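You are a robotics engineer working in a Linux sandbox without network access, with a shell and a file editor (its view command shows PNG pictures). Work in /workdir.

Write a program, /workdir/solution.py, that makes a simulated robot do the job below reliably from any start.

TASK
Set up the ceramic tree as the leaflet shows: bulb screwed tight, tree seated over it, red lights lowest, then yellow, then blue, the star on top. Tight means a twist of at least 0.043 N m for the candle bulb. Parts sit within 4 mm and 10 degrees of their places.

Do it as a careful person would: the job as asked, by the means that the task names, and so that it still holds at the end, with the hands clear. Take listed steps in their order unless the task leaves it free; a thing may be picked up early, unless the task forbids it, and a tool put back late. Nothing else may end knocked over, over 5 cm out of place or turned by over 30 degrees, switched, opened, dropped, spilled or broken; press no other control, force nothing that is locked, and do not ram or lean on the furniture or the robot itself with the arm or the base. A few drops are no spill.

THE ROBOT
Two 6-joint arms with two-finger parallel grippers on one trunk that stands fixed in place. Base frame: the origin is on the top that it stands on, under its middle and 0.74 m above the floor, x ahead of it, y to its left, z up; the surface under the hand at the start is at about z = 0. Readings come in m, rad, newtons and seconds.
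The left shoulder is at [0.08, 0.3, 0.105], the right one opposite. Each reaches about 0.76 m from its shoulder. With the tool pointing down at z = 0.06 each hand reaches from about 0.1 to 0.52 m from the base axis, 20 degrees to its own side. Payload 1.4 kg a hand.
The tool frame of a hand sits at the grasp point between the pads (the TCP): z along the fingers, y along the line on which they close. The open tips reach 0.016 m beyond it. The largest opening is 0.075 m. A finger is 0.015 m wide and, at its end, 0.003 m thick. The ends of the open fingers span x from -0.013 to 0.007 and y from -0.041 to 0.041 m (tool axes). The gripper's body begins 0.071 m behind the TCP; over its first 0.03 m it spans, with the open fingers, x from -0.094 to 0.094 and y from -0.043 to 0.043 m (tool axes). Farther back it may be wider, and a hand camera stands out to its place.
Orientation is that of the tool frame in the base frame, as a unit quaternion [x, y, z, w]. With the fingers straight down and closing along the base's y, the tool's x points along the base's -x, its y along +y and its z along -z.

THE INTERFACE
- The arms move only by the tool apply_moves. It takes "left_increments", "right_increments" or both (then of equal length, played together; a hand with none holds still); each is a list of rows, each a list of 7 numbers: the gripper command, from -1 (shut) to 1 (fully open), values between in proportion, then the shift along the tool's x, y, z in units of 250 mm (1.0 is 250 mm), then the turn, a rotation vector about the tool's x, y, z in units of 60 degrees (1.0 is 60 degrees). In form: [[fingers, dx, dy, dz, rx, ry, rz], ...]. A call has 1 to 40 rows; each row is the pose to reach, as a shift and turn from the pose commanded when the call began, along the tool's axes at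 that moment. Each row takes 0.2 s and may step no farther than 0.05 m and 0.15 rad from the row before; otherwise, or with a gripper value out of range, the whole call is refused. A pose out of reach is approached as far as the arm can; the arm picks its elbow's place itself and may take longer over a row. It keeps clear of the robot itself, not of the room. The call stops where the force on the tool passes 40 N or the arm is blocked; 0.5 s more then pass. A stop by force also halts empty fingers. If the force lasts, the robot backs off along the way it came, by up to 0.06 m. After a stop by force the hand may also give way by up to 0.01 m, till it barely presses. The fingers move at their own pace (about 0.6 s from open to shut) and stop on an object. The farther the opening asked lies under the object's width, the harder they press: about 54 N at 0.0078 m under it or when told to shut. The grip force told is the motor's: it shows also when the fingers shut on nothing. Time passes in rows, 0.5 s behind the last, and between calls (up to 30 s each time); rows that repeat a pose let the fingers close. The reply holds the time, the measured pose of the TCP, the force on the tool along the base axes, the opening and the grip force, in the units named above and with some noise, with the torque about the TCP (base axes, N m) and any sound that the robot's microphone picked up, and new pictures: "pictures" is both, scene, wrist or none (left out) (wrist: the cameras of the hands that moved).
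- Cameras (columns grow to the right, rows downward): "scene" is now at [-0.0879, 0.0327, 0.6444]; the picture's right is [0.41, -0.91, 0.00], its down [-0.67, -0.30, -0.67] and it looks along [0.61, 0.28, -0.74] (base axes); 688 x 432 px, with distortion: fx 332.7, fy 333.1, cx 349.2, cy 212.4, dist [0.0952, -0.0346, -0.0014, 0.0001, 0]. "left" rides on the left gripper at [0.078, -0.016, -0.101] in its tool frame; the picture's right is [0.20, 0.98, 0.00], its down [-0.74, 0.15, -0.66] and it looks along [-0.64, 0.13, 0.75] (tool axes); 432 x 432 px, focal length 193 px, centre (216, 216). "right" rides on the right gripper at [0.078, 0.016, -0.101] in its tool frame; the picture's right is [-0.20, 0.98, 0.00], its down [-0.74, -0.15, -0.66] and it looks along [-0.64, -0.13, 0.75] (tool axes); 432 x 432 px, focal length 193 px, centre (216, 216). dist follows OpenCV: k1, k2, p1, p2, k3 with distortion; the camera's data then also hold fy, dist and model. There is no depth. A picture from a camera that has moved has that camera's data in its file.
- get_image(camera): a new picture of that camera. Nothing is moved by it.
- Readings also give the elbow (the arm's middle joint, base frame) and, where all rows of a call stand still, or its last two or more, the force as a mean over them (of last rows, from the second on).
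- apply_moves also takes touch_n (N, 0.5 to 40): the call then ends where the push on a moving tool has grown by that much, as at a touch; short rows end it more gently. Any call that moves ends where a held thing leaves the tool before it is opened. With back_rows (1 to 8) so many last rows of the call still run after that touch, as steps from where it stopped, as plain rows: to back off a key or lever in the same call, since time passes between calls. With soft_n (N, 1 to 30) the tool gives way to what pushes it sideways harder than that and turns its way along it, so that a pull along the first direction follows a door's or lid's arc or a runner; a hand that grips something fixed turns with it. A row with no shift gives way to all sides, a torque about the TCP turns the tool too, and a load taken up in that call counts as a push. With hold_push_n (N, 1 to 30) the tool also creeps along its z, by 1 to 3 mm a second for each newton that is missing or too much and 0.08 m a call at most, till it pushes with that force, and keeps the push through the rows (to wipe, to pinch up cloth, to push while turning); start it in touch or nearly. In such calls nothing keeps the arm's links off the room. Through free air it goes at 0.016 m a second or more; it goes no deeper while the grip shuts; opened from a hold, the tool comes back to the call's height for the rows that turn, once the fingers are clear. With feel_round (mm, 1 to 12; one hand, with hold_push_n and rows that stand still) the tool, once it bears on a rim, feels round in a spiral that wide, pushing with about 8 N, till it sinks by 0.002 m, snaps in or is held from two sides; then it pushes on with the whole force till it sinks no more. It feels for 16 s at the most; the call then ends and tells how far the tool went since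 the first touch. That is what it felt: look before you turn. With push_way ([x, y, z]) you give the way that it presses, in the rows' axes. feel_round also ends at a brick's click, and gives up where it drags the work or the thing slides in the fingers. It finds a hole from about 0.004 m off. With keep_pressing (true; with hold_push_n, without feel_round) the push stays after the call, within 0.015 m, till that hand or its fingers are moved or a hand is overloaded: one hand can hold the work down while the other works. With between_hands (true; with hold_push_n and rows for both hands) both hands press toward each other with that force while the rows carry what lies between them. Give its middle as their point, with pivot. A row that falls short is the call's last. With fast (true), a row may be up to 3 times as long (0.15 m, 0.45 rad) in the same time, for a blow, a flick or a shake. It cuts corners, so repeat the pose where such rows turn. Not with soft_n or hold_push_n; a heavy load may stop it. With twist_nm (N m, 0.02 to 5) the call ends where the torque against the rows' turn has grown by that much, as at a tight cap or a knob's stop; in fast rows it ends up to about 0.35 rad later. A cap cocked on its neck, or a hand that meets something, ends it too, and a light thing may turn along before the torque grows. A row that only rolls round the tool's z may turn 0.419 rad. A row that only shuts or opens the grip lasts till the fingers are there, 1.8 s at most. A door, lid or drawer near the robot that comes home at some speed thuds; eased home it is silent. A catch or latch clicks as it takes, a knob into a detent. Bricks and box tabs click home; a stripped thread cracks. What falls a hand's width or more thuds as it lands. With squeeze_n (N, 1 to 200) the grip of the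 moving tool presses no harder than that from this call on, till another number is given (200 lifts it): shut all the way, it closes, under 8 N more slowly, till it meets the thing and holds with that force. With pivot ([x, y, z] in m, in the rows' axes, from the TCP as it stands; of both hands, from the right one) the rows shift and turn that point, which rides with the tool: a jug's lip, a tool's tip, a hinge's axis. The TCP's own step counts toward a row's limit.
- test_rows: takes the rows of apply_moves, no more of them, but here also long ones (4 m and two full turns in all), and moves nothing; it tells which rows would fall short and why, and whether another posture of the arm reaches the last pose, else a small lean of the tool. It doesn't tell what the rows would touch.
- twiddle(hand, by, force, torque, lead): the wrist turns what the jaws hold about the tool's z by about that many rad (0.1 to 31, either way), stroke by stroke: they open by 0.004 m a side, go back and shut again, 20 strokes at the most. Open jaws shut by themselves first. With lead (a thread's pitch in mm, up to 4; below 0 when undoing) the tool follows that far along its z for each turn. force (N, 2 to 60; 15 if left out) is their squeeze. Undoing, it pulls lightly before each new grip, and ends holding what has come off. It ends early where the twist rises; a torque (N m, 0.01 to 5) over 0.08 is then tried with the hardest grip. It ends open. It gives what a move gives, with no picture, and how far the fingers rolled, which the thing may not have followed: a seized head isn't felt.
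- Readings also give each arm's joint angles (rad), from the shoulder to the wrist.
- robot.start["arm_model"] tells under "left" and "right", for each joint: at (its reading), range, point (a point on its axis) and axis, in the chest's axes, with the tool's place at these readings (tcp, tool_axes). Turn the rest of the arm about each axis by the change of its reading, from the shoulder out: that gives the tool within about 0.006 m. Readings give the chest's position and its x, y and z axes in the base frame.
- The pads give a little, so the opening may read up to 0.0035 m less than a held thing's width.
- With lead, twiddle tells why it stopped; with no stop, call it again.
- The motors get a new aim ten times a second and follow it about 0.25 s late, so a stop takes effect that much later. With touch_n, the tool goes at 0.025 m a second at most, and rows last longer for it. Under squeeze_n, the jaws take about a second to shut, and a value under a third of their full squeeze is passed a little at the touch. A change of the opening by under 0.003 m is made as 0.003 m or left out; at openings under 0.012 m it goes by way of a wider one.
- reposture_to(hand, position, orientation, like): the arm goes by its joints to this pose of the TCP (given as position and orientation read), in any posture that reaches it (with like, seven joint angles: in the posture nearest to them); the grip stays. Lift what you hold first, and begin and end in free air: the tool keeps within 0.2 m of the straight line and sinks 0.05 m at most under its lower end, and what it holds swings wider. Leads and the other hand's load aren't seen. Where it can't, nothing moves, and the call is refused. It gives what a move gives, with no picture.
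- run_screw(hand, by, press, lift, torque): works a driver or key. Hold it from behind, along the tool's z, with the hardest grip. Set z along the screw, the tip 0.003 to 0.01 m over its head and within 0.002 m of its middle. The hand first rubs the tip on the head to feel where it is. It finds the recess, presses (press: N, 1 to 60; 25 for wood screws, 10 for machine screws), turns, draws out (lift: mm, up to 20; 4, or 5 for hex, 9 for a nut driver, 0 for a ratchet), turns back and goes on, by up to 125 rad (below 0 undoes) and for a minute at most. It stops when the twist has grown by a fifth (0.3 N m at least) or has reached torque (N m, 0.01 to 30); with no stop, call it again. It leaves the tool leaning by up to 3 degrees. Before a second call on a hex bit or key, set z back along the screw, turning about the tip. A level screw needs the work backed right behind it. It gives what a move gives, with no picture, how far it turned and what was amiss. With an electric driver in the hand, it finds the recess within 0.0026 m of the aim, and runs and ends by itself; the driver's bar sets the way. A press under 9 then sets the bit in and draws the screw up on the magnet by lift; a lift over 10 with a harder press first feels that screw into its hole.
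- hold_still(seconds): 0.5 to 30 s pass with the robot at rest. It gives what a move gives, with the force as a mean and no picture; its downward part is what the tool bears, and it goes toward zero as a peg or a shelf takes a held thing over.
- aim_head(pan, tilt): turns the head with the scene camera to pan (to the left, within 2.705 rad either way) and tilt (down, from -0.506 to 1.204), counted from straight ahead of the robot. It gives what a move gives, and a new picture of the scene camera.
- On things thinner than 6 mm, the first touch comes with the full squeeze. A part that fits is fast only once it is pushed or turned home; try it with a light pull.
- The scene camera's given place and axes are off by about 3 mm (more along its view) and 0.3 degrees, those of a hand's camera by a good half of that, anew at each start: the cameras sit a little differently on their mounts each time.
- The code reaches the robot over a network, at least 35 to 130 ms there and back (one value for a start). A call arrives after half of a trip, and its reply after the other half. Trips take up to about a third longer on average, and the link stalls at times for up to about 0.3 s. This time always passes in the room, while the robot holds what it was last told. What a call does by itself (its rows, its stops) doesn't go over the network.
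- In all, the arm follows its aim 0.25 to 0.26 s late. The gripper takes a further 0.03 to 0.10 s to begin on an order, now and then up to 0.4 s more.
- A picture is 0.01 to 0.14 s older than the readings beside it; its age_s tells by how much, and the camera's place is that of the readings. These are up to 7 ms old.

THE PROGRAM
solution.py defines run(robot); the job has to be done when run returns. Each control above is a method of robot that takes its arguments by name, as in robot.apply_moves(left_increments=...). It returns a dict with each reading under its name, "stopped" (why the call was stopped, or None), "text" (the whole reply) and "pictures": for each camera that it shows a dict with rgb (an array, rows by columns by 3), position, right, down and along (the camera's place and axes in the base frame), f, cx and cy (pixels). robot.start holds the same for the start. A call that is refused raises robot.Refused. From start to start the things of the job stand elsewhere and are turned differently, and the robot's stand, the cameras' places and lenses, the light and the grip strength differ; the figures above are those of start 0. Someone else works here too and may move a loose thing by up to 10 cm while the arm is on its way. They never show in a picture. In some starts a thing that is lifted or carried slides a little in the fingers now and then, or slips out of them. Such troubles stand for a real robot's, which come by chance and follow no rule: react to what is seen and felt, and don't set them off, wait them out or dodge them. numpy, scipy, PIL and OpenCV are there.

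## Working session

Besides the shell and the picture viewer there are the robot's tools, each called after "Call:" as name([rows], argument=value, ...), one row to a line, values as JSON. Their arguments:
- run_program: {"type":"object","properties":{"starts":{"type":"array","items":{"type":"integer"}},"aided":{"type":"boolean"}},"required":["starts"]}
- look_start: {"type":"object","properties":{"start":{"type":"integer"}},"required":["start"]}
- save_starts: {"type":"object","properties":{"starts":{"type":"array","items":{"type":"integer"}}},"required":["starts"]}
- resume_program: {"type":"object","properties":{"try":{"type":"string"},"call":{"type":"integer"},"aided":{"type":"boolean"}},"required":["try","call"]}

Start 0 reads:
time: 0.0
left_position: [0.3981, 0.2972, 0.1197]
left_orientation: [0.001, 1.0, -0.002, -0.01]
left_contact_force: [-1.2, 0.7, -0.9]
left_torque: [0.01, -0.01, -0.02]
left_grip_width: 0.075
left_finger_force: 0.1
left_joint angles: [0.007, 0.45, 0.0, 1.295, 1.415, 1.567, 0.005]
left_elbow: [0.195, 0.2991, 0.343]
right_position: [0.2929, -0.3773, 0.1254]
right_orientation: [0.0, 1.0, 0.0, -0.011]
right_contact_force: [0.2, -0.1, -0.4]
right_torque: [-0.01, 0.01, -0.02]
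right_grip_width: 0.075
right_finger_force: 0.0
right_joint angles: [-0.269, 0.075, 0.0, 1.749, 1.337, 1.576, -0.269]
right_elbow: [0.098, -0.311, 0.3679]
chest position: [0.0, -0.0, 0.1049]
chest axes: [[1.0, 0.0, 0.0], [0.0, 1.0, 0.0], [0.0, 0.0, 1.0]]
head pan, tilt: [0.426, 0.831]
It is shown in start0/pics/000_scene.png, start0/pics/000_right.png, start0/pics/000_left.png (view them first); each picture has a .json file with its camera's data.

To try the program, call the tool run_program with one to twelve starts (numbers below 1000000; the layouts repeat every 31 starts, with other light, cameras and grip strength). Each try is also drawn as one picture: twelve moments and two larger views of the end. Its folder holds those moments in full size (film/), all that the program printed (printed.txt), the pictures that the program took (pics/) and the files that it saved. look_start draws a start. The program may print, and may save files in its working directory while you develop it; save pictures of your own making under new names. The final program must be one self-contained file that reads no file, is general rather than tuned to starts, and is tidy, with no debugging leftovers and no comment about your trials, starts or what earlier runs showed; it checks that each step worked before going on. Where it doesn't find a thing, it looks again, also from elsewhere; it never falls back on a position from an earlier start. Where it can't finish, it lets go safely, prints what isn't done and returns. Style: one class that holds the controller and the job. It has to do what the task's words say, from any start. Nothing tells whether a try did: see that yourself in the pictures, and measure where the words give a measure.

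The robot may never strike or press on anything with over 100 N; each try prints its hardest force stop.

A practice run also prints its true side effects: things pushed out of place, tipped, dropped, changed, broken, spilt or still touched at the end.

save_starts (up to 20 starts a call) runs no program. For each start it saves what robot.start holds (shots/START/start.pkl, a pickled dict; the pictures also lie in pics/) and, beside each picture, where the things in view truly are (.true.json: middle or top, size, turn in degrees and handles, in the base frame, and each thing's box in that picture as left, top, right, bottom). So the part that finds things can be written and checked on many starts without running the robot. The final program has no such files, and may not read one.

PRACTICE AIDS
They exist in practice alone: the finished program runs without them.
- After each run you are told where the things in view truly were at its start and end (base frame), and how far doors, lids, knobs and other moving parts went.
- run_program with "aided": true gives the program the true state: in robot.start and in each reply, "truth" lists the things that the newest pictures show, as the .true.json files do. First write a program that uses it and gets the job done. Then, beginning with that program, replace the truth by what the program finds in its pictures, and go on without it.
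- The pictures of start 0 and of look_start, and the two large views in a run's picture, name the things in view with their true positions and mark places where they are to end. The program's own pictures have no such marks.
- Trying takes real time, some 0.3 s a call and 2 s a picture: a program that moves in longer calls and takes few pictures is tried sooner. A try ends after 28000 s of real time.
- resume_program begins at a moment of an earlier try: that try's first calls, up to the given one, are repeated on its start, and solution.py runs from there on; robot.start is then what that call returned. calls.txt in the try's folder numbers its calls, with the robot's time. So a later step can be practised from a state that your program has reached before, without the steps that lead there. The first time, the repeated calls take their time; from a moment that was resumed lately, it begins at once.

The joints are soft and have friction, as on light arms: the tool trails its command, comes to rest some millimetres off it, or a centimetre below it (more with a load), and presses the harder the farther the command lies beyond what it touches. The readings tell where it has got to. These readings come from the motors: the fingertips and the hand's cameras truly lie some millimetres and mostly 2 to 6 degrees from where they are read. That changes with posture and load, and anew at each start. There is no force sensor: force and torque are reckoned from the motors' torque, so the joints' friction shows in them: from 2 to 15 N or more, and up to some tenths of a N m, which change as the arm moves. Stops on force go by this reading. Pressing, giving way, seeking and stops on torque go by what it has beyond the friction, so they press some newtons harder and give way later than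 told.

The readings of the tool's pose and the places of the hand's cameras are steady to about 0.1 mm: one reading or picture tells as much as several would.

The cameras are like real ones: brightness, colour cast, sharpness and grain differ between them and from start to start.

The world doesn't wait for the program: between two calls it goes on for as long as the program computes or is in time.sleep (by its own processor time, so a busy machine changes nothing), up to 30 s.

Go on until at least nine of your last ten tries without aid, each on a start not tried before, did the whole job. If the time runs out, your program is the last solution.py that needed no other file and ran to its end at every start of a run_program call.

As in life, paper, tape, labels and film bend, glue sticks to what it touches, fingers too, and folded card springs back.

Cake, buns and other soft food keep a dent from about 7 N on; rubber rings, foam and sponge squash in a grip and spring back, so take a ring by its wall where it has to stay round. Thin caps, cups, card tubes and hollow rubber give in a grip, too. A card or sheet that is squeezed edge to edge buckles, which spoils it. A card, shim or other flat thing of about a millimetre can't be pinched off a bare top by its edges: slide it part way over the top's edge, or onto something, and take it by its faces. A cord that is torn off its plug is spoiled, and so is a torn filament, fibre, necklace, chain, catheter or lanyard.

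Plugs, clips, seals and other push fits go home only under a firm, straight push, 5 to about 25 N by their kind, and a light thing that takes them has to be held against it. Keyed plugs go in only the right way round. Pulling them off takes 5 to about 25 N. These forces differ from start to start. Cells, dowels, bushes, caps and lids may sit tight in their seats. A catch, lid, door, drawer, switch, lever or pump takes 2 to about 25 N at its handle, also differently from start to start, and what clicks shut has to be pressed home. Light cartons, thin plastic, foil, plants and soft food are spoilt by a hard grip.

```bash
cd /workdir; ls -laR . | head -50; cat start0/pics/*.json; nproc; free -g; python3 -c "import cv2, scipy, numpy; print(cv2.__version__, scipy.__version__, numpy.__version__)"; pip list 2>/dev/null
```

```text
.:
total 16
drwxr-xr-x  4 agent agent 4096 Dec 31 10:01 .
drwxr-xr-x 22 root  root  4096 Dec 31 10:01 ..
drwxr-xr-x  2 agent agent 4096 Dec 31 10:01 pics
drwxr-xr-x  3 agent agent 4096 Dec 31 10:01 start0

./pics:
total 8
drwxr-xr-x 2 agent agent 4096 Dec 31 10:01 .
drwxr-xr-x 4 agent agent 4096 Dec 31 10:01 ..

./start0:
total 12
drwxr-xr-x 3 agent agent 4096 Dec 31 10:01 .
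drwxr-xr-x 4 agent agent 4096 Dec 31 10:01 ..
drwxr-xr-x 2 agent agent 4096 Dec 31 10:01 pics

./start0/pics:
total 996
drwxr-xr-x 2 agent agent   4096 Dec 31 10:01 .
drwxr-xr-x 3 agent agent   4096 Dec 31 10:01 ..
-rw-r--r-- 1 agent agent    197 Jan  1  1970 000_left.json
-rw-r--r-- 1 agent agent 307256 Jan  1  1970 000_left.png
-rw-r--r-- 1 agent agent    199 Jan  1  1970 000_right.json
-rw-r--r-- 1 agent agent 248390 Jan  1  1970 000_right.png
-rw-r--r-- 1 agent agent    274 Jan  1  1970 000_scene.json
-rw-r--r-- 1 agent agent 434593 Jan  1  1970 000_scene.png
{"position": [0.3214, 0.2822, 0.2223], "right": [-0.2011, 0.9795, 0.0015], "down": [0.7518, 0.1534, 0.6414], "along": [0.628, 0.1301, -0.7672], "f": 193.0, "cx": 216.0, "cy": 216.0, "age_s": 0.029}{"position": [0.2178, -0.3616, 0.2279], "right": [0.2042, 0.979, -0.0038], "down": [0.7518, -0.1543, 0.6411], "along": [0.627, -0.1337, -0.7675], "f": 193.0, "cx": 216.0, "cy": 216.0, "age_s": 0.021}{"position": [-0.0879, 0.0327, 0.6444], "right": [0.4125, -0.911, 0.0], "down": [-0.6729, -0.3047, -0.674], "along": [0.614, 0.278, -0.7387], "f": 332.7, "cx": 349.2, "cy": 212.4, "fy": 333.1, "dist": [0.0952, -0.0346, -0.0014, 0.0001, 0], "model": "radial", "age_s": 0.014}2
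               total        used        free      shared  buff/cache   available
Mem:               3           0           3           0           0           3
Swap:              0           0           0
4.12.0 1.16.1 2.3.5
```

View /workdir/start0/pics/000_scene.png

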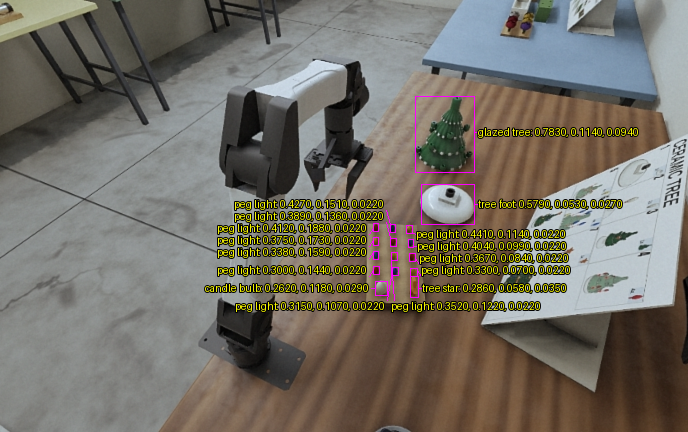

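View /workdir/start0/pics/000_right.png

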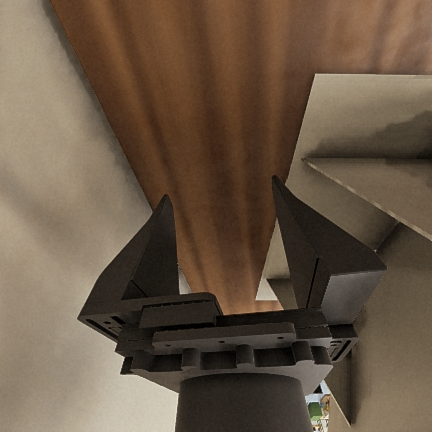

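View /workdir/start0/pics/000_left.png

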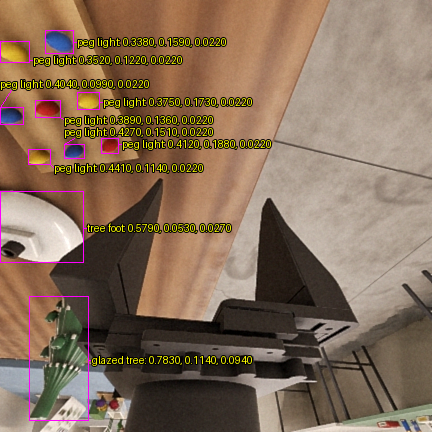

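Call:
save_starts(starts=[0,1,2,3,4,5,6,7,8,9,10,11,12,13,14,15,16,17,18,19])

```text
shots/0: start.pkl, pics/000_scene.true.json, pics/000_right.true.json, pics/000_left.true.json
shots/1: start.pkl, pics/000_scene.true.json, pics/000_right.true.json, pics/000_left.true.json
shots/2: start.pkl, pics/000_scene.true.json, pics/000_right.true.json, pics/000_left.true.json
shots/3: start.pkl, pics/000_scene.true.json, pics/000_right.true.json, pics/000_left.true.json
shots/4: start.pkl, pics/000_scene.true.json, pics/000_right.true.json, pics/000_left.true.json
shots/5: start.pkl, pics/000_scene.true.json, pics/000_right.true.json, pics/000_left.true.json
shots/6: start.pkl, pics/000_scene.true.json, pics/000_right.true.json, pics/000_left.true.json
shots/7: start.pkl, pics/000_scene.true.json, pics/000_right.true.json, pics/000_left.true.json
shots/8: start.pkl, pics/000_scene.true.json, pics/000_right.true.json, pics/000_left.true.json
shots/9: start.pkl, pics/000_scene.true.json, pics/000_right.true.json, pics/000_left.true.json
shots/10: start.pkl, pics/000_scene.true.json, pics/000_right.true.json, pics/000_left.true.json
shots/11: start.pkl, pics/000_scene.true.json, pics/000_right.true.json, pics/000_left.true.json
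shots/12: start.pkl, pics/000_scene.true.json, pics/000_right.true.json, pics/000_left.true.json
shots/13: start.pkl, pics/000_scene.true.json, pics/000_right.true.json, pics/000_left.true.json
shots/14: start.pkl, pics/000_scene.true.json, pics/000_right.true.json, pics/000_left.true.json
shots/15: start.pkl, pics/000_scene.true.json, pics/000_right.true.json, pics/000_left.true.json
shots/16: start.pkl, pics/000_scene.true.json, pics/000_right.true.json, pics/000_left.true.json
shots/17: start.pkl, pics/000_scene.true.json, pics/000_right.true.json, pics/000_left.true.json
shots/18: start.pkl, pics/000_scene.true.json, pics/000_right.true.json, pics/000_left.true.json
shots/19: start.pkl, pics/000_scene.true.json, pics/000_right.true.json, pics/000_left.true.json
```

```bash
cd /workdir; ls -R shots | head -30; cat shots/0/pics/*scene*.true.json
```

```text
shots:
0
1
10
11
12
13
14
15
16
17
18
19
2
3
4
5
6
7
8
9

shots/0:
pics
start.pkl

shots/0/pics:
000_left.json
000_left.png
000_left.true.json
{"time_s": 0.0, "things": [{"name": "tree foot", "centre": [0.579, 0.053, 0.027], "size": [0.136, 0.136, 0.054], "yaw": 175.0, "tilt": 0, "foot_top_z": [0.0, 0.054], "box": [421, 184, 474, 224]}, {"name": "glazed tree", "centre": [0.783, 0.114, 0.094], "size": [0.139, 0.139, 0.187], "yaw": 148.0, "tilt": 0, "foot_top_z": [0.0, 0.187], "box": [415, 96, 474, 172]}, {"name": "peg light", "centre": [0.412, 0.188, 0.022], "size": [0.012, 0.012, 0.034], "yaw": -159.0, "tilt": 0, "foot_top_z": [0.006, 0.039], "box": [373, 223, 378, 231]}, {"name": "peg light", "centre": [0.389, 0.136, 0.022], "size": [0.012, 0.012, 0.034], "yaw": -159.0, "tilt": 0, "foot_top_z": [0.006, 0.039], "box": [390, 238, 396, 246]}, {"name": "peg light", "centre": [0.367, 0.084, 0.022], "size": [0.012, 0.012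, 0.034], "yaw": -159.0, "tilt": 0, "foot_top_z": [0.006, 0.039], "box": [409, 253, 415, 261]}, {"name": "peg light", "centre": [0.3, 0.144, 0.022], "size": [0.012, 0.012, 0.034], "yaw": -159.0, "tilt": 0, "foot_top_z": [0.006, 0.039], "box": [373, 266, 379, 274]}, {"name": "peg light", "centre": [0.441, 0.114, 0.022], "size": [0.012, 0.012, 0.034], "yaw": -159.0, "tilt": 0, "foot_top_z": [0.006, 0.039], "box": [406, 225, 412, 233]}, {"name": "peg light", "centre": [0.375, 0.173, 0.022], "size": [0.012, 0.012, 0.034], "yaw": -159.0, "tilt": 0, "foot_top_z": [0.006, 0.039], "box": [373, 237, 378, 245]}, {"name": "peg light", "centre": [0.352, 0.122, 0.022], "size": [0.012, 0.012, 0.034], "yaw": -159.0, "tilt": 0, "foot_top_z": [0.006, 0.039], "box": [391, 252, 397, 260]}, {"name": "peg light", "centre": [0.33, 0.07, 0.022], "size": [0.012, 0.012, 0.034], "yaw": -159.0, "tilt": 0, "foot_top_z": [0.006, 0.039], "box": [410, 268, 417, 276]}, {"name": "peg light", "centre": [0.427, 0.151, 0.022], "size": [0.012, 0.012, 0.034], "yaw": -159.0, "tilt": 0, "foot_top_z": [0.006, 0.039], "box": [390, 224, 395, 232]}, {"name": "peg light", "centre": [0.404, 0.099, 0.022], "size": [0.012, 0.012, 0.034], "yaw": -159.0, "tilt": 0, "foot_top_z": [0.006, 0.039], "box": [408, 239, 413, 247]}, {"name": "peg light", "centre": [0.338, 0.159, 0.022], "size": [0.012, 0.012, 0.034], "yaw": -159.0, "tilt": 0, "foot_top_z": [0.006, 0.039], "box": [373, 251, 378, 259]}, {"name": "peg light", "centre": [0.315, 0.107, 0.022], "size": [0.012, 0.012, 0.034], "yaw": -159.0, "tilt": 0, "foot_top_z": [0.006, 0.039], "box": [391, 267, 398, 275]}, {"name": "tree star", "centre": [0.286, 0.058, 0.035], "size": [0.042, 0.012, 0.058], "yaw": -159.0, "tilt": 0, "foot_top_z": [0.006, 0.064], "box": [410, 276, 418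, 297]}, {"name": "candle bulb", "centre": [0.262, 0.118, 0.029], "size": [0.022, 0.022, 0.049], "yaw": -159.0, "tilt": 0, "foot_top_z": [0.004, 0.053], "box": [375, 281, 387, 295]}]}
```

Call:
save_starts(starts=[20,21,22,23,24,25,26,27,28,29,30])

```text
shots/20: start.pkl, pics/000_scene.true.json, pics/000_right.true.json, pics/000_left.true.json
shots/21: start.pkl, pics/000_scene.true.json, pics/000_right.true.json, pics/000_left.true.json
shots/22: start.pkl, pics/000_scene.true.json, pics/000_right.true.json, pics/000_left.true.json
shots/23: start.pkl, pics/000_scene.true.json, pics/000_right.true.json, pics/000_left.true.json
shots/24: start.pkl, pics/000_scene.true.json, pics/000_right.true.json, pics/000_left.true.json
shots/25: start.pkl, pics/000_scene.true.json, pics/000_right.true.json, pics/000_left.true.json
start 26: the simulator could not run this start; take another
shots/27: start.pkl, pics/000_scene.true.json, pics/000_right.true.json, pics/000_left.true.json
shots/28: start.pkl, pics/000_scene.true.json, pics/000_right.true.json, pics/000_left.true.json
shots/29: start.pkl, pics/000_scene.true.json, pics/000_right.true.json, pics/000_left.true.json
shots/30: start.pkl, pics/000_scene.true.json, pics/000_right.true.json, pics/000_left.true.json
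```

```bash
cd /workdir; cat > /tmp/a.py <<'E'
import pickle, json, numpy as np, cv2
s=pickle.load(open('shots/0/start.pkl','rb'))
for k,v in s.items():
    if k=='pictures':
        for c,p in v.items(): print(c,{a:(b if a!='rgb' else b.shape) for a,b in p.items()})
    else: print(k,v)
E
python3 /tmp/a.py
```

```text
stopped None
text time: 0.0
left_position: [0.3981, 0.2972, 0.1197]
left_orientation: [0.001, 1.0, -0.002, -0.01]
left_contact_force: [-1.2, 0.7, -0.9]
left_torque: [0.01, -0.01, -0.02]
left_grip_width: 0.075
left_finger_force: 0.1
left_joint angles: [0.007, 0.45, 0.0, 1.295, 1.415, 1.567, 0.005]
left_elbow: [0.195, 0.2991, 0.343]
right_position: [0.2929, -0.3773, 0.1254]
right_orientation: [0.0, 1.0, 0.0, -0.011]
right_contact_force: [0.2, -0.1, -0.4]
right_torque: [-0.01, 0.01, -0.02]
right_grip_width: 0.075
right_finger_force: 0.0
right_joint angles: [-0.269, 0.075, 0.0, 1.749, 1.337, 1.576, -0.269]
right_elbow: [0.098, -0.311, 0.3679]
chest position: [0.0, -0.0, 0.1049]
chest axes: [[1.0, 0.0, 0.0], [0.0, 1.0, 0.0], [0.0, 0.0, 1.0]]
head pan, tilt: [0.426, 0.831]
time 0.0
left_position [0.3981, 0.2972, 0.1197]
left_orientation [0.001, 1.0, -0.002, -0.01]
left_contact_force [-1.2, 0.7, -0.9]
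left_torque [0.01, -0.01, -0.02]
left_grip_width 0.075
left_finger_force 0.1
left_joint angles [0.007, 0.45, 0.0, 1.295, 1.415, 1.567, 0.005]
left_elbow [0.195, 0.2991, 0.343]
right_position [0.2929, -0.3773, 0.1254]
right_orientation [0.0, 1.0, 0.0, -0.011]
right_contact_force [0.2, -0.1, -0.4]
right_torque [-0.01, 0.01, -0.02]
right_grip_width 0.075
right_finger_force 0.0
right_joint angles [-0.269, 0.075, 0.0, 1.749, 1.337, 1.576, -0.269]
right_elbow [0.098, -0.311, 0.3679]
chest position [0.0, -0.0, 0.1049]
chest axes [[1.0, 0.0, 0.0], [0.0, 1.0, 0.0], [0.0, 0.0, 1.0]]
head pan, tilt [0.426, 0.831]
scene {'position': array([-0.0879,  0.0327,  0.6444]), 'right': array([ 0.4125, -0.911 ,  0.    ]), 'down': array([-0.6729, -0.3047, -0.674 ]), 'along': array([ 0.614 ,  0.278 , -0.7387]), 'f': 332.7, 'cx': 349.2, 'cy': 212.4, 'fy': 333.1, 'dist': array([ 0.0952, -0.0346, -0.0014,  0.0001,  0.    ]), 'model': 'radial', 'age_s': 0.014, 'rgb': (432, 688, 3)}
right {'position': array([ 0.2178, -0.3616,  0.2279]), 'right': array([ 0.2042,  0.979 , -0.0038]), 'down': array([ 0.7518, -0.1543,  0.6411]), 'along': array([ 0.627 , -0.1337, -0.7675]), 'f': 193.0, 'cx': 216.0, 'cy': 216.0, 'age_s': 0.021, 'rgb': (432, 432, 3)}
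left {'position': array([0.3214, 0.2822, 0.2223]), 'right': array([-0.2011,  0.9795,  0.0015]), 'down': array([0.7518, 0.1534, 0.6414]), 'along': array([ 0.628 ,  0.1301, -0.7672]), 'f': 193.0, 'cx': 216.0, 'cy': 216.0, 'age_s': 0.029, 'rgb': (432, 432, 3)}
arm_model {'left': {'at': [0.00663, 0.45064, 0.0, 1.29486, 1.41529, 1.56783, 0.00541], 'range': [[-2.58309, 3.01942], [-1.53589, 2.05949], [0.0, 0.0], [0.03491, 3.05433], [-1.53589, 1.53589], [0.03491, 3.10669], [-2.05949, 2.05949]], 'point': [[0.06, 0.3, -0.0409], [0.08, 0.2998, 0.0], [0.08, 0.2998, 0.0], [0.195, 0.2991, 0.2377], [0.4467, 0.2974, 0.2542], [0.4847, 0.2972, 0.1794], [0.4446, 0.2973, 0.1449]], 'axis': [[0.0, 0.0, -1.0], [0.0067, 1.0, 0.0], [0.0, 0.0, 0.0], [0.0067, 1.0, 0.0], [0.0067, 1.0, 0.0], [0.9998, -0.0067, -0.0193], [0.0193, 0.0028, 0.9998]], 'slides': [False, False, False, False, False, False, False], 'tcp': [0.3981, 0.297, 0.0148], 'tool_axes': [[-0.9998, 0.0012, 0.0193], [0.0012, 1.0, -0.0029], [-0.0193, -0.0028, -0.9998]]}, 'right': {'at': [-0.26913, 0.0754, 0.0, 1.74899, 1.33675, 1.57603, -0.26826], 'range': [[-2.58309, 3.01942], [-1.53589, 2.05949], [0.0, 0.0], [0.03491, 3.05433], [-1.53589, 1.53589], [0.03491, 3.10669], [-2.05949, 2.05949]], 'point': [[0.06, -0.3, -0.0409], [0.0793, -0.3053, 0.0], [0.0793, -0.3053, 0.0], [0.0984, -0.3106, 0.2633], [0.3416, -0.3776, 0.2599], [0.3783, -0.3878, 0.1851], [0.3395, -0.3773, 0.1506]], 'axis': [[0.0, 0.0, 1.0], [0.2658, 0.964, 0.0], [0.0, 0.0, 0.0], [0.2658, 0.964, 0.0], [0.2658, 0.964, 0.0], [-0.9638, 0.2658, 0.0195], [-0.0202, 0.0001, -0.9998]], 'slides': [False, False, False, False, False, False, False], 'tcp': [0.2928, -0.3772, 0.0205], 'tool_axes': [[-0.9998, 0.0007, 0.0202], [0.0007, 1.0, 0.0001], [-0.0202, 0.0001, -0.9998]]}}
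```

```bash
cd /workdir; mkdir -p my; cat > /tmp/a.py <<'E'
import pickle, json, numpy as np, cv2, os
ims=[]
for i in range(31):
    if not os.path.exists(f'shots/{i}/start.pkl'): continue
    s=pickle.load(open(f'shots/{i}/start.pkl','rb'))
    th=[]
    for c in ['scene','left','right']:
        for t in json.load(open(f'shots/{i}/pics/000_{c}.true.json'))['things']:
            if not any(u['centre']==t['centre'] for u in th): t['cam']=c; th.append(t)
    pegs=[t for t in th if t['name']=='peg light']
    print(i, 'L',s['left_position'],'R',s['right_position'], s['head pan, tilt'], s['pictures']['scene']['position'], len(pegs), np.mean([t['centre'] for t in pegs],0).round(3), pegs[0]['size'])
    for t in th:
        if t['name']!='peg light': print('    ',t['name'],t['centre'],t['size'],t['yaw'],t['foot_top_z'],t['cam'], [k for k in t if k not in ('name','centre','size','yaw','foot_top_z','cam','box','tilt')])
    im=s['pictures']['scene']['rgb'][:,:,::-1].copy()
    cv2.putText(im,str(i),(5,25),0,1,(0,255,255),2)
    ims.append(im)
for k in range(0,30,6):
    g=np.vstack([np.hstack(ims[k+j:k+j+2]) for j in (0,2,4)])
    cv2.imwrite(f'my/grid{k//6}.jpg',g)
E
python3 /tmp/a.py
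```

```text
0 L [0.3981, 0.2972, 0.1197] R [0.2929, -0.3773, 0.1254] [0.426, 0.831] [-0.0879  0.0327  0.6444] 12 [0.371 0.129 0.022] [0.012, 0.012, 0.034]
     tree foot [0.579, 0.053, 0.027] [0.136, 0.136, 0.054] 175.0 [0.0, 0.054] scene []
     glazed tree [0.783, 0.114, 0.094] [0.139, 0.139, 0.187] 148.0 [0.0, 0.187] scene []
     tree star [0.286, 0.058, 0.035] [0.042, 0.012, 0.058] -159.0 [0.006, 0.064] scene []
     candle bulb [0.262, 0.118, 0.029] [0.022, 0.022, 0.049] -159.0 [0.004, 0.053] scene []
1 L [0.3977, 0.2971, 0.1289] R [0.3795, -0.4089, 0.1311] [-0.016, 0.833] [-0.081  -0.0011  0.6442] 12 [ 0.363 -0.047  0.022] [0.012, 0.012, 0.034]
     tree foot [0.558, 0.019, 0.027] [0.136, 0.136, 0.054] 175.0 [0.0, 0.054] scene []
     glazed tree [0.755, 0.047, 0.094] [0.139, 0.139, 0.187] 169.0 [0.0, 0.187] scene []
     tree star [0.252, -0.056, 0.035] [0.042, 0.012, 0.058] 166.0 [0.006, 0.064] scene []
     candle bulb [0.268, 0.007, 0.029] [0.022, 0.022, 0.049] 166.0 [0.004, 0.053] scene []
2 L [0.3968, 0.2969, 0.119] R [0.306, -0.3001, 0.1259] [0.035, 0.894] [-0.0842  0.0027  0.6395] 12 [0.361 0.034 0.022] [0.012, 0.012, 0.034]
     tree foot [0.567, -0.002, 0.027] [0.136, 0.136, 0.054] 178.0 [0.0, 0.054] scene []
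     glazed tree [0.791, 0.077, 0.094] [0.139, 0.139, 0.187] 162.0 [0.0, 0.187] scene []
     tree star [0.276, -0.037, 0.035] [0.042, 0.012, 0.058] -158.0 [0.006, 0.064] scene []
     candle bulb [0.252, 0.023, 0.029] [0.022, 0.022, 0.049] -158.0 [0.004, 0.053] scene []
3 L [0.3984, 0.2966, 0.1042] R [0.3034, -0.2976, 0.1273] [0.401, 1.051] [-0.0989  0.0259  0.6283] 12 [0.385 0.084 0.022] [0.012, 0.012, 0.034]
     tree foot [0.569, 0.051, 0.027] [0.136, 0.136, 0.054] -172.0 [0.0, 0.054] scene []
     glazed tree [0.778, 0.101, 0.094] [0.139, 0.139, 0.187] 172.0 [0.0, 0.187] scene []
     tree star [0.289, 0.028, 0.035] [0.042, 0.012, 0.058] -168.0 [0.006, 0.064] scene []
     candle bulb [0.276, 0.092, 0.029] [0.022, 0.022, 0.049] -168.0 [0.004, 0.053] scene []
4 L [0.3946, 0.2971, 0.1172] R [0.3999, -0.2968, 0.1238] [0.126, 0.935] [-0.087   0.0092  0.6364] 12 [0.357 0.075 0.022] [0.012, 0.012, 0.034]
     tree foot [0.584, 0.047, 0.027] [0.136, 0.136, 0.054] 170.0 [0.0, 0.054] scene []
     glazed tree [0.769, 0.043, 0.094] [0.139, 0.139, 0.187] -169.0 [0.0, 0.187] scene []
     tree star [0.268, 0.01, 0.035] [0.042, 0.012, 0.058] -163.0 [0.006, 0.064] scene []
     candle bulb [0.248, 0.072, 0.029] [0.022, 0.022, 0.049] -163.0 [0.004, 0.053] scene []
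5 L [0.3975, 0.2969, 0.1099] R [0.3792, -0.4084, 0.1198] [0.096, 0.878] [-0.0836  0.0074  0.6407] 12 [ 0.357 -0.028  0.022] [0.012, 0.012, 0.034]
     tree foot [0.57, 0.079, 0.027] [0.136, 0.136, 0.054] -167.0 [0.0, 0.054] scene []
     glazed tree [0.768, 0.034, 0.094] [0.139, 0.139, 0.187] 156.0 [0.0, 0.187] scene []
     tree star [0.255, -0.071, 0.035] [0.042, 0.012, 0.058] -176.0 [0.006, 0.064] scene []
     candle bulb [0.25, -0.007, 0.029] [0.022, 0.022, 0.049] -176.0 [0.004, 0.053] scene []
6 L [0.3977, 0.2971, 0.1234] R [0.3781, -0.4065, 0.1242] [-0.332, 0.89] [-0.0881 -0.0248  0.6398] 12 [ 0.354 -0.004  0.022] [0.012, 0.012, 0.034]
     tree foot [0.58, 0.016, 0.027] [0.136, 0.136, 0.054] -165.0 [0.0, 0.054] scene []
     glazed tree [0.76, 0.058, 0.094] [0.139, 0.139, 0.187] 173.0 [0.0, 0.187] scene []
     tree star [0.25, 0.035, 0.035] [0.042, 0.012, 0.058] 141.0 [0.006, 0.064] scene []
     candle bulb [0.291, 0.085, 0.029] [0.022, 0.022, 0.049] 141.0 [0.004, 0.053] scene []
7 L [0.3972, 0.2984, 0.1023] R [0.3882, -0.2202, 0.1293] [-0.293, 0.901] [-0.0878 -0.0218  0.639 ] 12 [0.375 0.126 0.022] [0.012, 0.012, 0.034]
     tree foot [0.565, -0.011, 0.027] [0.136, 0.136, 0.054] -167.0 [0.0, 0.054] scene []
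     glazed tree [0.753, -0.024, 0.094] [0.139, 0.139, 0.187] -158.0 [0.0, 0.187] scene []
     tree star [0.27, 0.091, 0.035] [0.042, 0.012, 0.058] 180.0 [0.006, 0.064] scene []
     candle bulb [0.27, 0.156, 0.029] [0.022, 0.022, 0.049] 180.0 [0.004, 0.053] scene []
8 L [0.3985, 0.2967, 0.1137] R [0.3804, -0.4072, 0.1207] [-0.058, 0.897] [-0.0844 -0.0043  0.6393] 12 [0.359 0.056 0.022] [0.012, 0.012, 0.034]
     tree foot [0.563, -0.011, 0.027] [0.136, 0.136, 0.054] -172.0 [0.0, 0.054] scene []
     glazed tree [0.762, 0.0, 0.094] [0.139, 0.139, 0.187] -173.0 [0.0, 0.187] scene []
     tree star [0.254, 0.021, 0.035] [0.042, 0.012, 0.058] -180.0 [0.006, 0.064] scene []
     candle bulb [0.254, 0.086, 0.029] [0.022, 0.022, 0.049] -180.0 [0.004, 0.053] scene []
9 L [0.3972, 0.297, 0.127] R [0.305, -0.2974, 0.1273] [0.452, 0.894] [-0.0917  0.0332  0.6396] 12 [0.355 0.06  0.022] [0.012, 0.012, 0.034]
     tree foot [0.576, 0.068, 0.027] [0.136, 0.136, 0.054] 177.0 [0.0, 0.054] scene []
     glazed tree [0.777, -0.009, 0.094] [0.139, 0.139, 0.187] -171.0 [0.0, 0.187] scene []
     tree star [0.264, -0.003, 0.035] [0.042, 0.012, 0.058] -164.0 [0.006, 0.064] scene []
     candle bulb [0.246, 0.06, 0.029] [0.022, 0.022, 0.049] -164.0 [0.004, 0.053] scene []
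10 L [0.3983, 0.2972, 0.1174] R [0.3882, -0.2203, 0.1204] [-0.316, 0.979] [-0.0926 -0.022   0.6333] 12 [0.352 0.077 0.022] [0.012, 0.012, 0.034]
     tree foot [0.584, 0.011, 0.027] [0.136, 0.136, 0.054] -172.0 [0.0, 0.054] scene []
     glazed tree [0.761, -0.002, 0.094] [0.139, 0.139, 0.187] 176.0 [0.0, 0.187] scene []
     tree star [0.249, 0.035, 0.035] [0.042, 0.012, 0.058] -176.0 [0.006, 0.064] scene []
     candle bulb [0.245, 0.1, 0.029] [0.022, 0.022, 0.049] -176.0 [0.004, 0.053] scene []
11 L [0.3974, 0.2967, 0.1103] R [0.3795, -0.4078, 0.1209] [-0.257, 0.815] [-0.0827 -0.0204  0.6457] 12 [0.348 0.076 0.022] [0.012, 0.012, 0.034]
     tree foot [0.572, 0.062, 0.027] [0.136, 0.136, 0.054] 175.0 [0.0, 0.054] scene []
     glazed tree [0.757, 0.077, 0.094] [0.139, 0.139, 0.187] -156.0 [0.0, 0.187] scene []
     tree star [0.24, 0.05, 0.035] [0.042, 0.012, 0.058] 176.0 [0.006, 0.064] scene []
     candle bulb [0.246, 0.115, 0.029] [0.022, 0.022, 0.049] 176.0 [0.004, 0.053] scene []
12 L [0.3948, 0.2967, 0.114] R [0.3794, -0.4084, 0.1199] [-0.232, 0.761] [-0.0799 -0.019   0.65  ] 12 [ 0.368 -0.     0.022] [0.012, 0.012, 0.034]
     tree foot [0.576, 0.016, 0.027] [0.136, 0.136, 0.054] -170.0 [0.0, 0.054] scene []
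     glazed tree [0.778, -0.005, 0.094] [0.139, 0.139, 0.187] -160.0 [0.0, 0.187] scene []
     tree star [0.265, 0.039, 0.035] [0.042, 0.012, 0.058] 141.0 [0.006, 0.064] scene []
     candle bulb [0.305, 0.089, 0.029] [0.022, 0.022, 0.049] 141.0 [0.004, 0.053] scene []
13 L [0.3966, 0.2973, 0.1135] R [0.3799, -0.4079, 0.1213] [0.093, 1.019] [-0.0918  0.0063  0.6305] 12 [0.336 0.039 0.022] [0.012, 0.012, 0.034]
     tree foot [0.57, 0.029, 0.027] [0.136, 0.136, 0.054] -167.0 [0.0, 0.054] scene []
     glazed tree [0.776, -0.023, 0.094] [0.139, 0.139, 0.187] -178.0 [0.0, 0.187] scene []
     tree star [0.25, -0.03, 0.035] [0.042, 0.012, 0.058] -160.0 [0.006, 0.064] scene []
     candle bulb [0.228, 0.031, 0.029] [0.022, 0.022, 0.049] -160.0 [0.004, 0.053] scene []
14 L [0.3956, 0.2967, 0.1189] R [0.3886, -0.2201, 0.1252] [0.415, 0.737] [-0.0837  0.0337  0.652 ] 12 [0.379 0.008 0.022] [0.012, 0.012, 0.034]
     tree foot [0.572, 0.062, 0.027] [0.136, 0.136, 0.054] -168.0 [0.0, 0.054] scene []
     glazed tree [0.757, -0.033, 0.094] [0.139, 0.139, 0.187] 173.0 [0.0, 0.187] scene []
     tree star [0.271, -0.015, 0.035] [0.042, 0.012, 0.058] 174.0 [0.006, 0.064] scene []
     candle bulb [0.278, 0.05, 0.029] [0.022, 0.022, 0.049] 174.0 [0.004, 0.053] scene []
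15 L [0.3973, 0.2975, 0.1234] R [0.3785, -0.4071, 0.1248] [0.222, 0.826] [-0.0825  0.0174  0.6448] 12 [0.358 0.035 0.022] [0.012, 0.012, 0.034]
     tree foot [0.57, -0.007, 0.027] [0.136, 0.136, 0.054] -164.0 [0.0, 0.054] scene []
     glazed tree [0.766, 0.081, 0.094] [0.139, 0.139, 0.187] 179.0 [0.0, 0.187] scene []
     tree star [0.268, -0.03, 0.035] [0.042, 0.012, 0.058] -162.0 [0.006, 0.064] scene []
     candle bulb [0.248, 0.032, 0.029] [0.022, 0.022, 0.049] -162.0 [0.004, 0.053] scene []
16 L [0.3983, 0.2966, 0.1124] R [0.3053, -0.2973, 0.1251] [-0.037, 0.92] [-0.0856 -0.0027  0.6376] 12 [ 0.347 -0.04   0.022] [0.012, 0.012, 0.034]
     tree foot [0.567, 0.047, 0.027] [0.136, 0.136, 0.054] -168.0 [0.0, 0.054] scene []
     glazed tree [0.75, 0.086, 0.094] [0.139, 0.139, 0.187] 174.0 [0.0, 0.187] scene []
     tree star [0.236, -0.054, 0.035] [0.042, 0.012, 0.058] 168.0 [0.006, 0.064] scene []
     candle bulb [0.249, 0.01, 0.029] [0.022, 0.022, 0.049] 168.0 [0.004, 0.053] scene []
17 L [0.3968, 0.2972, 0.1181] R [0.3883, -0.2207, 0.1252] [0.265, 0.953] [-0.09    0.019   0.6351] 12 [ 0.35  -0.011  0.022] [0.012, 0.012, 0.034]
     tree foot [0.568, -0.014, 0.027] [0.136, 0.136, 0.054] -172.0 [0.0, 0.054] scene []
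     glazed tree [0.766, 0.03, 0.094] [0.139, 0.139, 0.187] -163.0 [0.0, 0.187] scene []
     tree star [0.241, 0.006, 0.035] [0.042, 0.012, 0.058] 153.0 [0.006, 0.064] scene []
     candle bulb [0.27, 0.064, 0.029] [0.022, 0.022, 0.049] 153.0 [0.004, 0.053] scene []
18 L [0.3968, 0.2969, 0.1147] R [0.3866, -0.221, 0.1225] [0.079, 0.833] [-0.0811  0.0062  0.6443] 12 [0.368 0.16  0.022] [0.012, 0.012, 0.034]
     tree foot [0.574, 0.042, 0.027] [0.136, 0.136, 0.054] 179.0 [0.0, 0.054] scene []
     glazed tree [0.754, 0.122, 0.094] [0.139, 0.139, 0.187] 176.0 [0.0, 0.187] scene []
     tree star [0.274, 0.103, 0.035] [0.042, 0.012, 0.058] -167.0 [0.006, 0.064] scene []
     candle bulb [0.259, 0.166, 0.029] [0.022, 0.022, 0.049] -167.0 [0.004, 0.053] scene []
19 L [0.3058, 0.2972, 0.1268] R [0.3977, -0.2968, 0.1204] [-0.286, 0.892] [-0.0871 -0.0214  0.6397] 12 [0.319 0.093 0.023] [0.012, 0.012, 0.034]
     tree foot [0.592, 0.029, 0.027] [0.136, 0.136, 0.054] -178.0 [0.0, 0.054] scene []
     glazed tree [0.764, 0.024, 0.094] [0.139, 0.139, 0.187] 177.0 [0.0, 0.187] scene []
     tree star [0.302, -0.016, 0.035] [0.042, 0.012, 0.058] -125.0 [0.006, 0.064] scene []
     candle bulb [0.243, 0.015, 0.029] [0.022, 0.022, 0.049] -128.0 [0.004, 0.053] scene []
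20 L [0.3972, 0.297, 0.1139] R [0.3981, -0.2978, 0.1203] [0.133, 0.867] [-0.0834  0.0102  0.6416] 12 [0.367 0.109 0.022] [0.012, 0.012, 0.034]
     tree foot [0.569, -0.007, 0.027] [0.136, 0.136, 0.054] 170.0 [0.0, 0.054] scene []
     glazed tree [0.753, 0.098, 0.094] [0.139, 0.139, 0.187] -179.0 [0.0, 0.187] scene []
     tree star [0.263, 0.073, 0.035] [0.042, 0.012, 0.058] -179.0 [0.006, 0.064] scene []
     candle bulb [0.262, 0.138, 0.029] [0.022, 0.022, 0.049] -179.0 [0.004, 0.053] scene []
21 L [0.3971, 0.2968, 0.1162] R [0.3795, -0.408, 0.1235] [0.363, 0.904] [-0.0896  0.0267  0.6387] 12 [0.368 0.113 0.022] [0.012, 0.012, 0.034]
     tree foot [0.577, 0.03, 0.027] [0.136, 0.136, 0.054] 172.0 [0.0, 0.054] scene []
     glazed tree [0.77, -0.037, 0.094] [0.139, 0.139, 0.187] -173.0 [0.0, 0.187] scene []
     tree star [0.28, 0.046, 0.035] [0.042, 0.012, 0.058] -162.0 [0.006, 0.064] scene []
     candle bulb [0.259, 0.108, 0.029] [0.022, 0.022, 0.049] -162.0 [0.004, 0.053] scene []
22 L [0.3975, 0.2968, 0.1236] R [0.3774, -0.4079, 0.13] [0.417, 1.028] [-0.0979  0.0275  0.6299] 12 [0.344 0.023 0.022] [0.012, 0.012, 0.034]
     tree foot [0.574, 0.051, 0.027] [0.136, 0.136, 0.054] -155.0 [0.0, 0.054] scene []
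     glazed tree [0.779, -0.056, 0.094] [0.139, 0.139, 0.187] -178.0 [0.0, 0.187] scene []
     tree star [0.233, 0.019, 0.035] [0.042, 0.012, 0.058] 164.0 [0.006, 0.064] scene []
     candle bulb [0.251, 0.081, 0.029] [0.022, 0.022, 0.049] 164.0 [0.004, 0.053] scene []
23 L [0.3969, 0.2969, 0.1197] R [0.3059, -0.2977, 0.1263] [0.464, 1.068] [-0.1016  0.0292  0.6271] 12 [0.381 0.052 0.022] [0.012, 0.012, 0.034]
     tree foot [0.587, 0.06, 0.027] [0.136, 0.136, 0.054] -179.0 [0.0, 0.054] scene []
     glazed tree [0.765, 0.054, 0.094] [0.139, 0.139, 0.187] 175.0 [0.0, 0.187] scene []
     tree star [0.273, 0.029, 0.035] [0.042, 0.012, 0.058] 174.0 [0.006, 0.064] scene []
     candle bulb [0.28, 0.094, 0.029] [0.022, 0.022, 0.049] 174.0 [0.004, 0.053] scene []
24 L [0.3971, 0.2972, 0.1133] R [0.3795, -0.4074, 0.12] [-0.089, 0.763] [-0.0779 -0.0073  0.6499] 12 [0.357 0.028 0.022] [0.012, 0.012, 0.034]
     tree foot [0.572, 0.004, 0.027] [0.136, 0.136, 0.054] 160.0 [0.0, 0.054] scene []
     glazed tree [0.768, -0.001, 0.094] [0.139, 0.139, 0.187] -161.0 [0.0, 0.187] scene []
     tree star [0.253, -0.008, 0.035] [0.042, 0.012, 0.058] -179.0 [0.006, 0.064] scene []
     candle bulb [0.252, 0.057, 0.029] [0.022, 0.022, 0.049] -179.0 [0.004, 0.053] scene []
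25 L [0.3987, 0.2967, 0.1181] R [0.307, -0.2974, 0.1252] [-0.188, 0.792] [-0.0804 -0.0152  0.6475] 12 [ 0.364 -0.034  0.022] [0.012, 0.012, 0.034]
     tree foot [0.583, 0.028, 0.027] [0.136, 0.136, 0.054] -174.0 [0.0, 0.054] scene []
     glazed tree [0.75, -0.051, 0.094] [0.139, 0.139, 0.187] 175.0 [0.0, 0.187] scene []
     tree star [0.254, -0.022, 0.035] [0.042, 0.012, 0.058] 155.0 [0.006, 0.064] scene []
     candle bulb [0.281, 0.037, 0.029] [0.022, 0.022, 0.049] 155.0 [0.004, 0.053] scene []
27 L [0.3986, 0.2968, 0.1145] R [0.3795, -0.4071, 0.1277] [0.251, 0.915] [-0.0875  0.0185  0.638 ] 12 [0.36  0.004 0.022] [0.012, 0.012, 0.034]
     tree foot [0.578, 0.005, 0.027] [0.136, 0.136, 0.054] 159.0 [0.0, 0.054] scene []
     glazed tree [0.764, 0.077, 0.094] [0.139, 0.139, 0.187] 167.0 [0.0, 0.187] scene []
     tree star [0.255, -0.03, 0.035] [0.042, 0.012, 0.058] 180.0 [0.006, 0.064] scene []
     candle bulb [0.255, 0.035, 0.029] [0.022, 0.022, 0.049] 180.0 [0.004, 0.053] scene []
28 L [0.3944, 0.2967, 0.1147] R [0.387, -0.2207, 0.1216] [-0.148, 0.949] [-0.0881 -0.0107  0.6354] 12 [ 0.354 -0.01   0.022] [0.012, 0.012, 0.034]
     tree foot [0.571, 0.007, 0.027] [0.136, 0.136, 0.054] -179.0 [0.0, 0.054] scene []
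     glazed tree [0.762, 0.091, 0.094] [0.139, 0.139, 0.187] -152.0 [0.0, 0.187] scene []
     tree star [0.269, -0.081, 0.035] [0.042, 0.012, 0.058] -159.0 [0.006, 0.064] scene []
     candle bulb [0.246, -0.02, 0.029] [0.022, 0.022, 0.049] -159.0 [0.004, 0.053] scene []
29 L [0.3979, 0.2964, 0.1232] R [0.377, -0.4066, 0.1243] [0.199, 0.876] [-0.0847  0.0152  0.6409] 12 [0.34  0.06  0.022] [0.012, 0.012, 0.034]
     tree foot [0.593, 0.071, 0.027] [0.136, 0.136, 0.054] 178.0 [0.0, 0.054] scene []
     glazed tree [0.756, 0.096, 0.094] [0.139, 0.139, 0.187] -178.0 [0.0, 0.187] scene []
     tree star [0.242, 0.01, 0.035] [0.042, 0.012, 0.058] -172.0 [0.006, 0.064] scene []
     candle bulb [0.232, 0.074, 0.029] [0.022, 0.022, 0.049] -172.0 [0.004, 0.053] scene []
30 L [0.3965, 0.2966, 0.1159] R [0.3779, -0.4083, 0.1229] [-0.218, 0.815] [-0.0819 -0.0173  0.6457] 12 [ 0.371 -0.044  0.022] [0.012, 0.012, 0.034]
     tree foot [0.553, 0.001, 0.027] [0.136, 0.136, 0.054] -177.0 [0.0, 0.054] scene []
     glazed tree [0.739, -0.02, 0.094] [0.139, 0.139, 0.187] -144.0 [0.0, 0.187] scene []
     tree star [0.266, -0.078, 0.035] [0.042, 0.012, 0.058] 180.0 [0.006, 0.064] scene []
     candle bulb [0.266, -0.013, 0.029] [0.022, 0.022, 0.049] 180.0 [0.004, 0.053] scene []
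```

View /workdir/my/grid0.jpg

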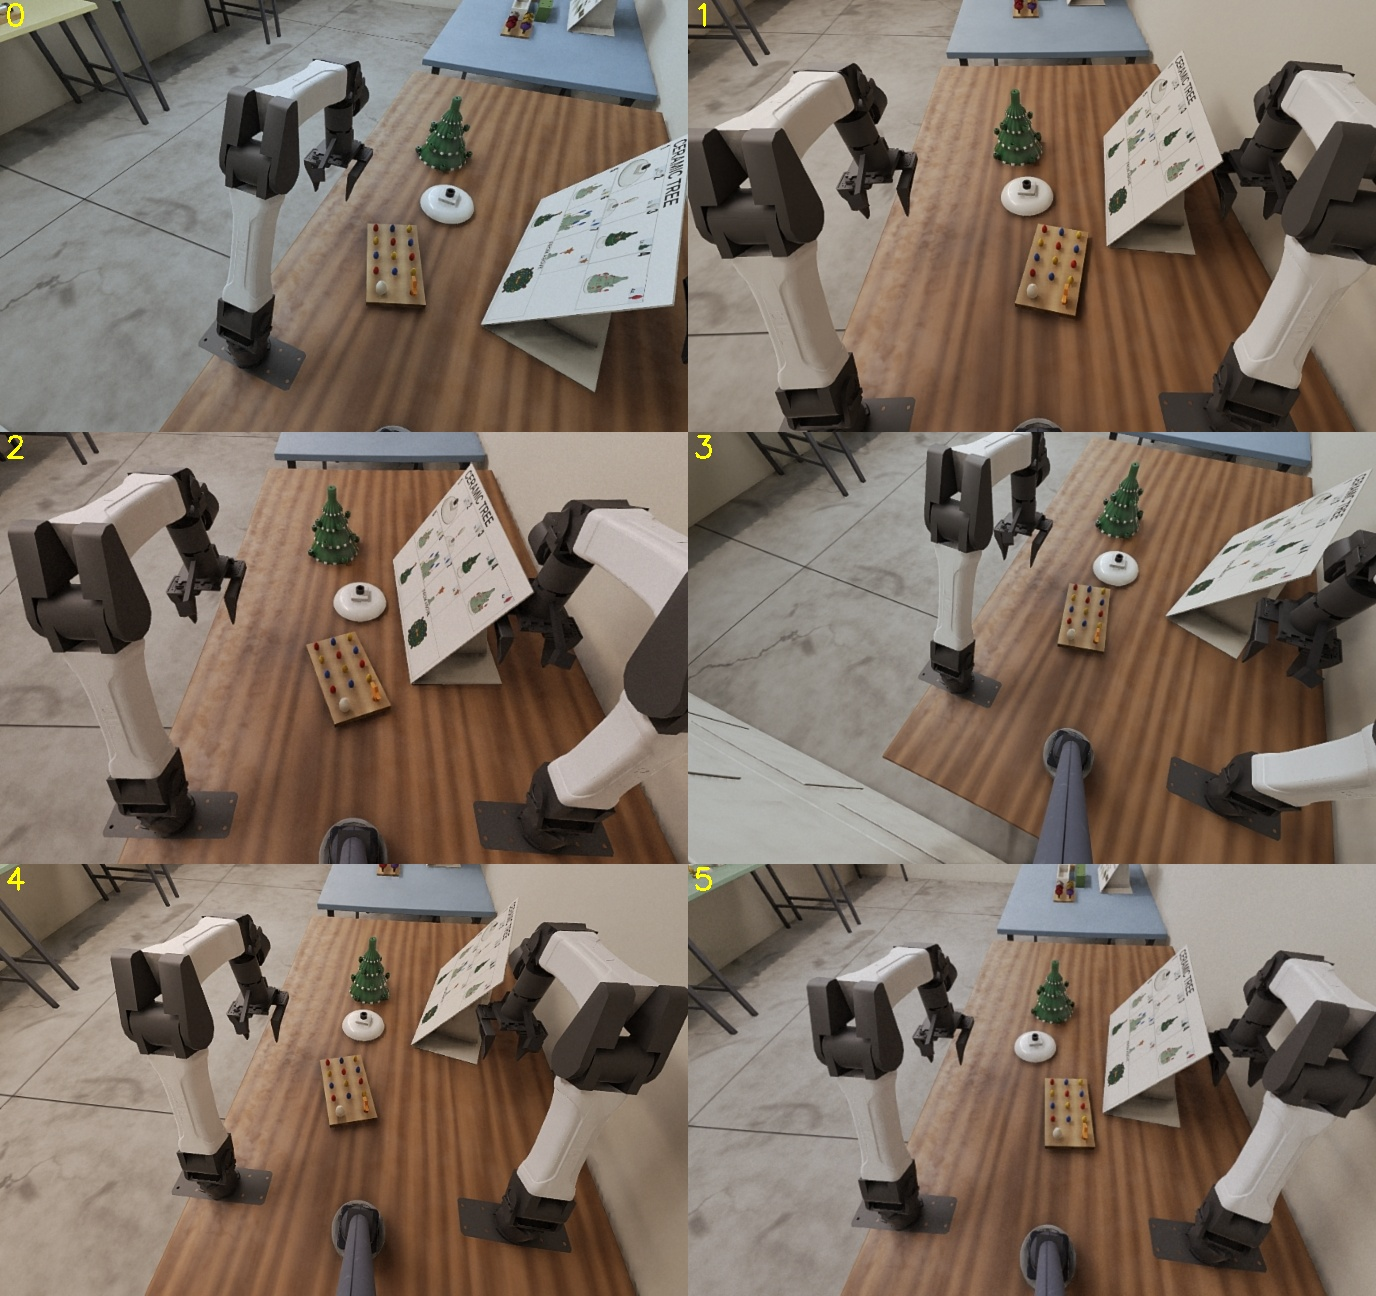

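View /workdir/my/grid1.jpg

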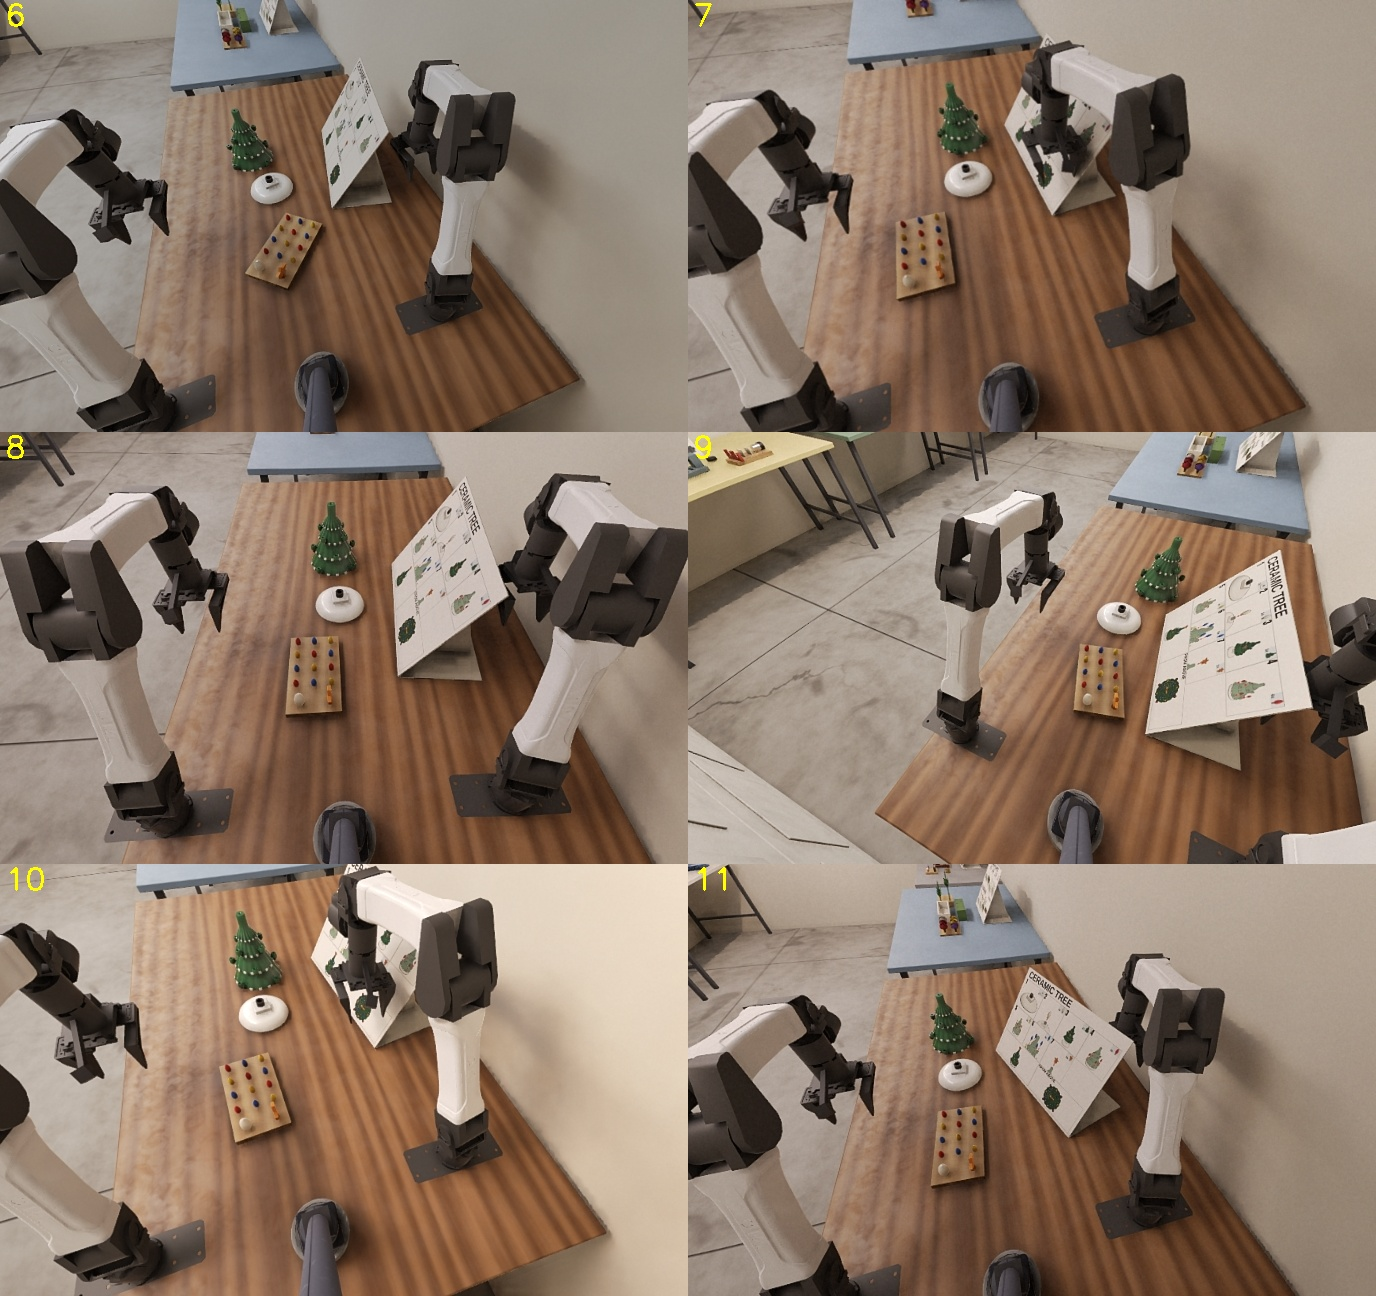

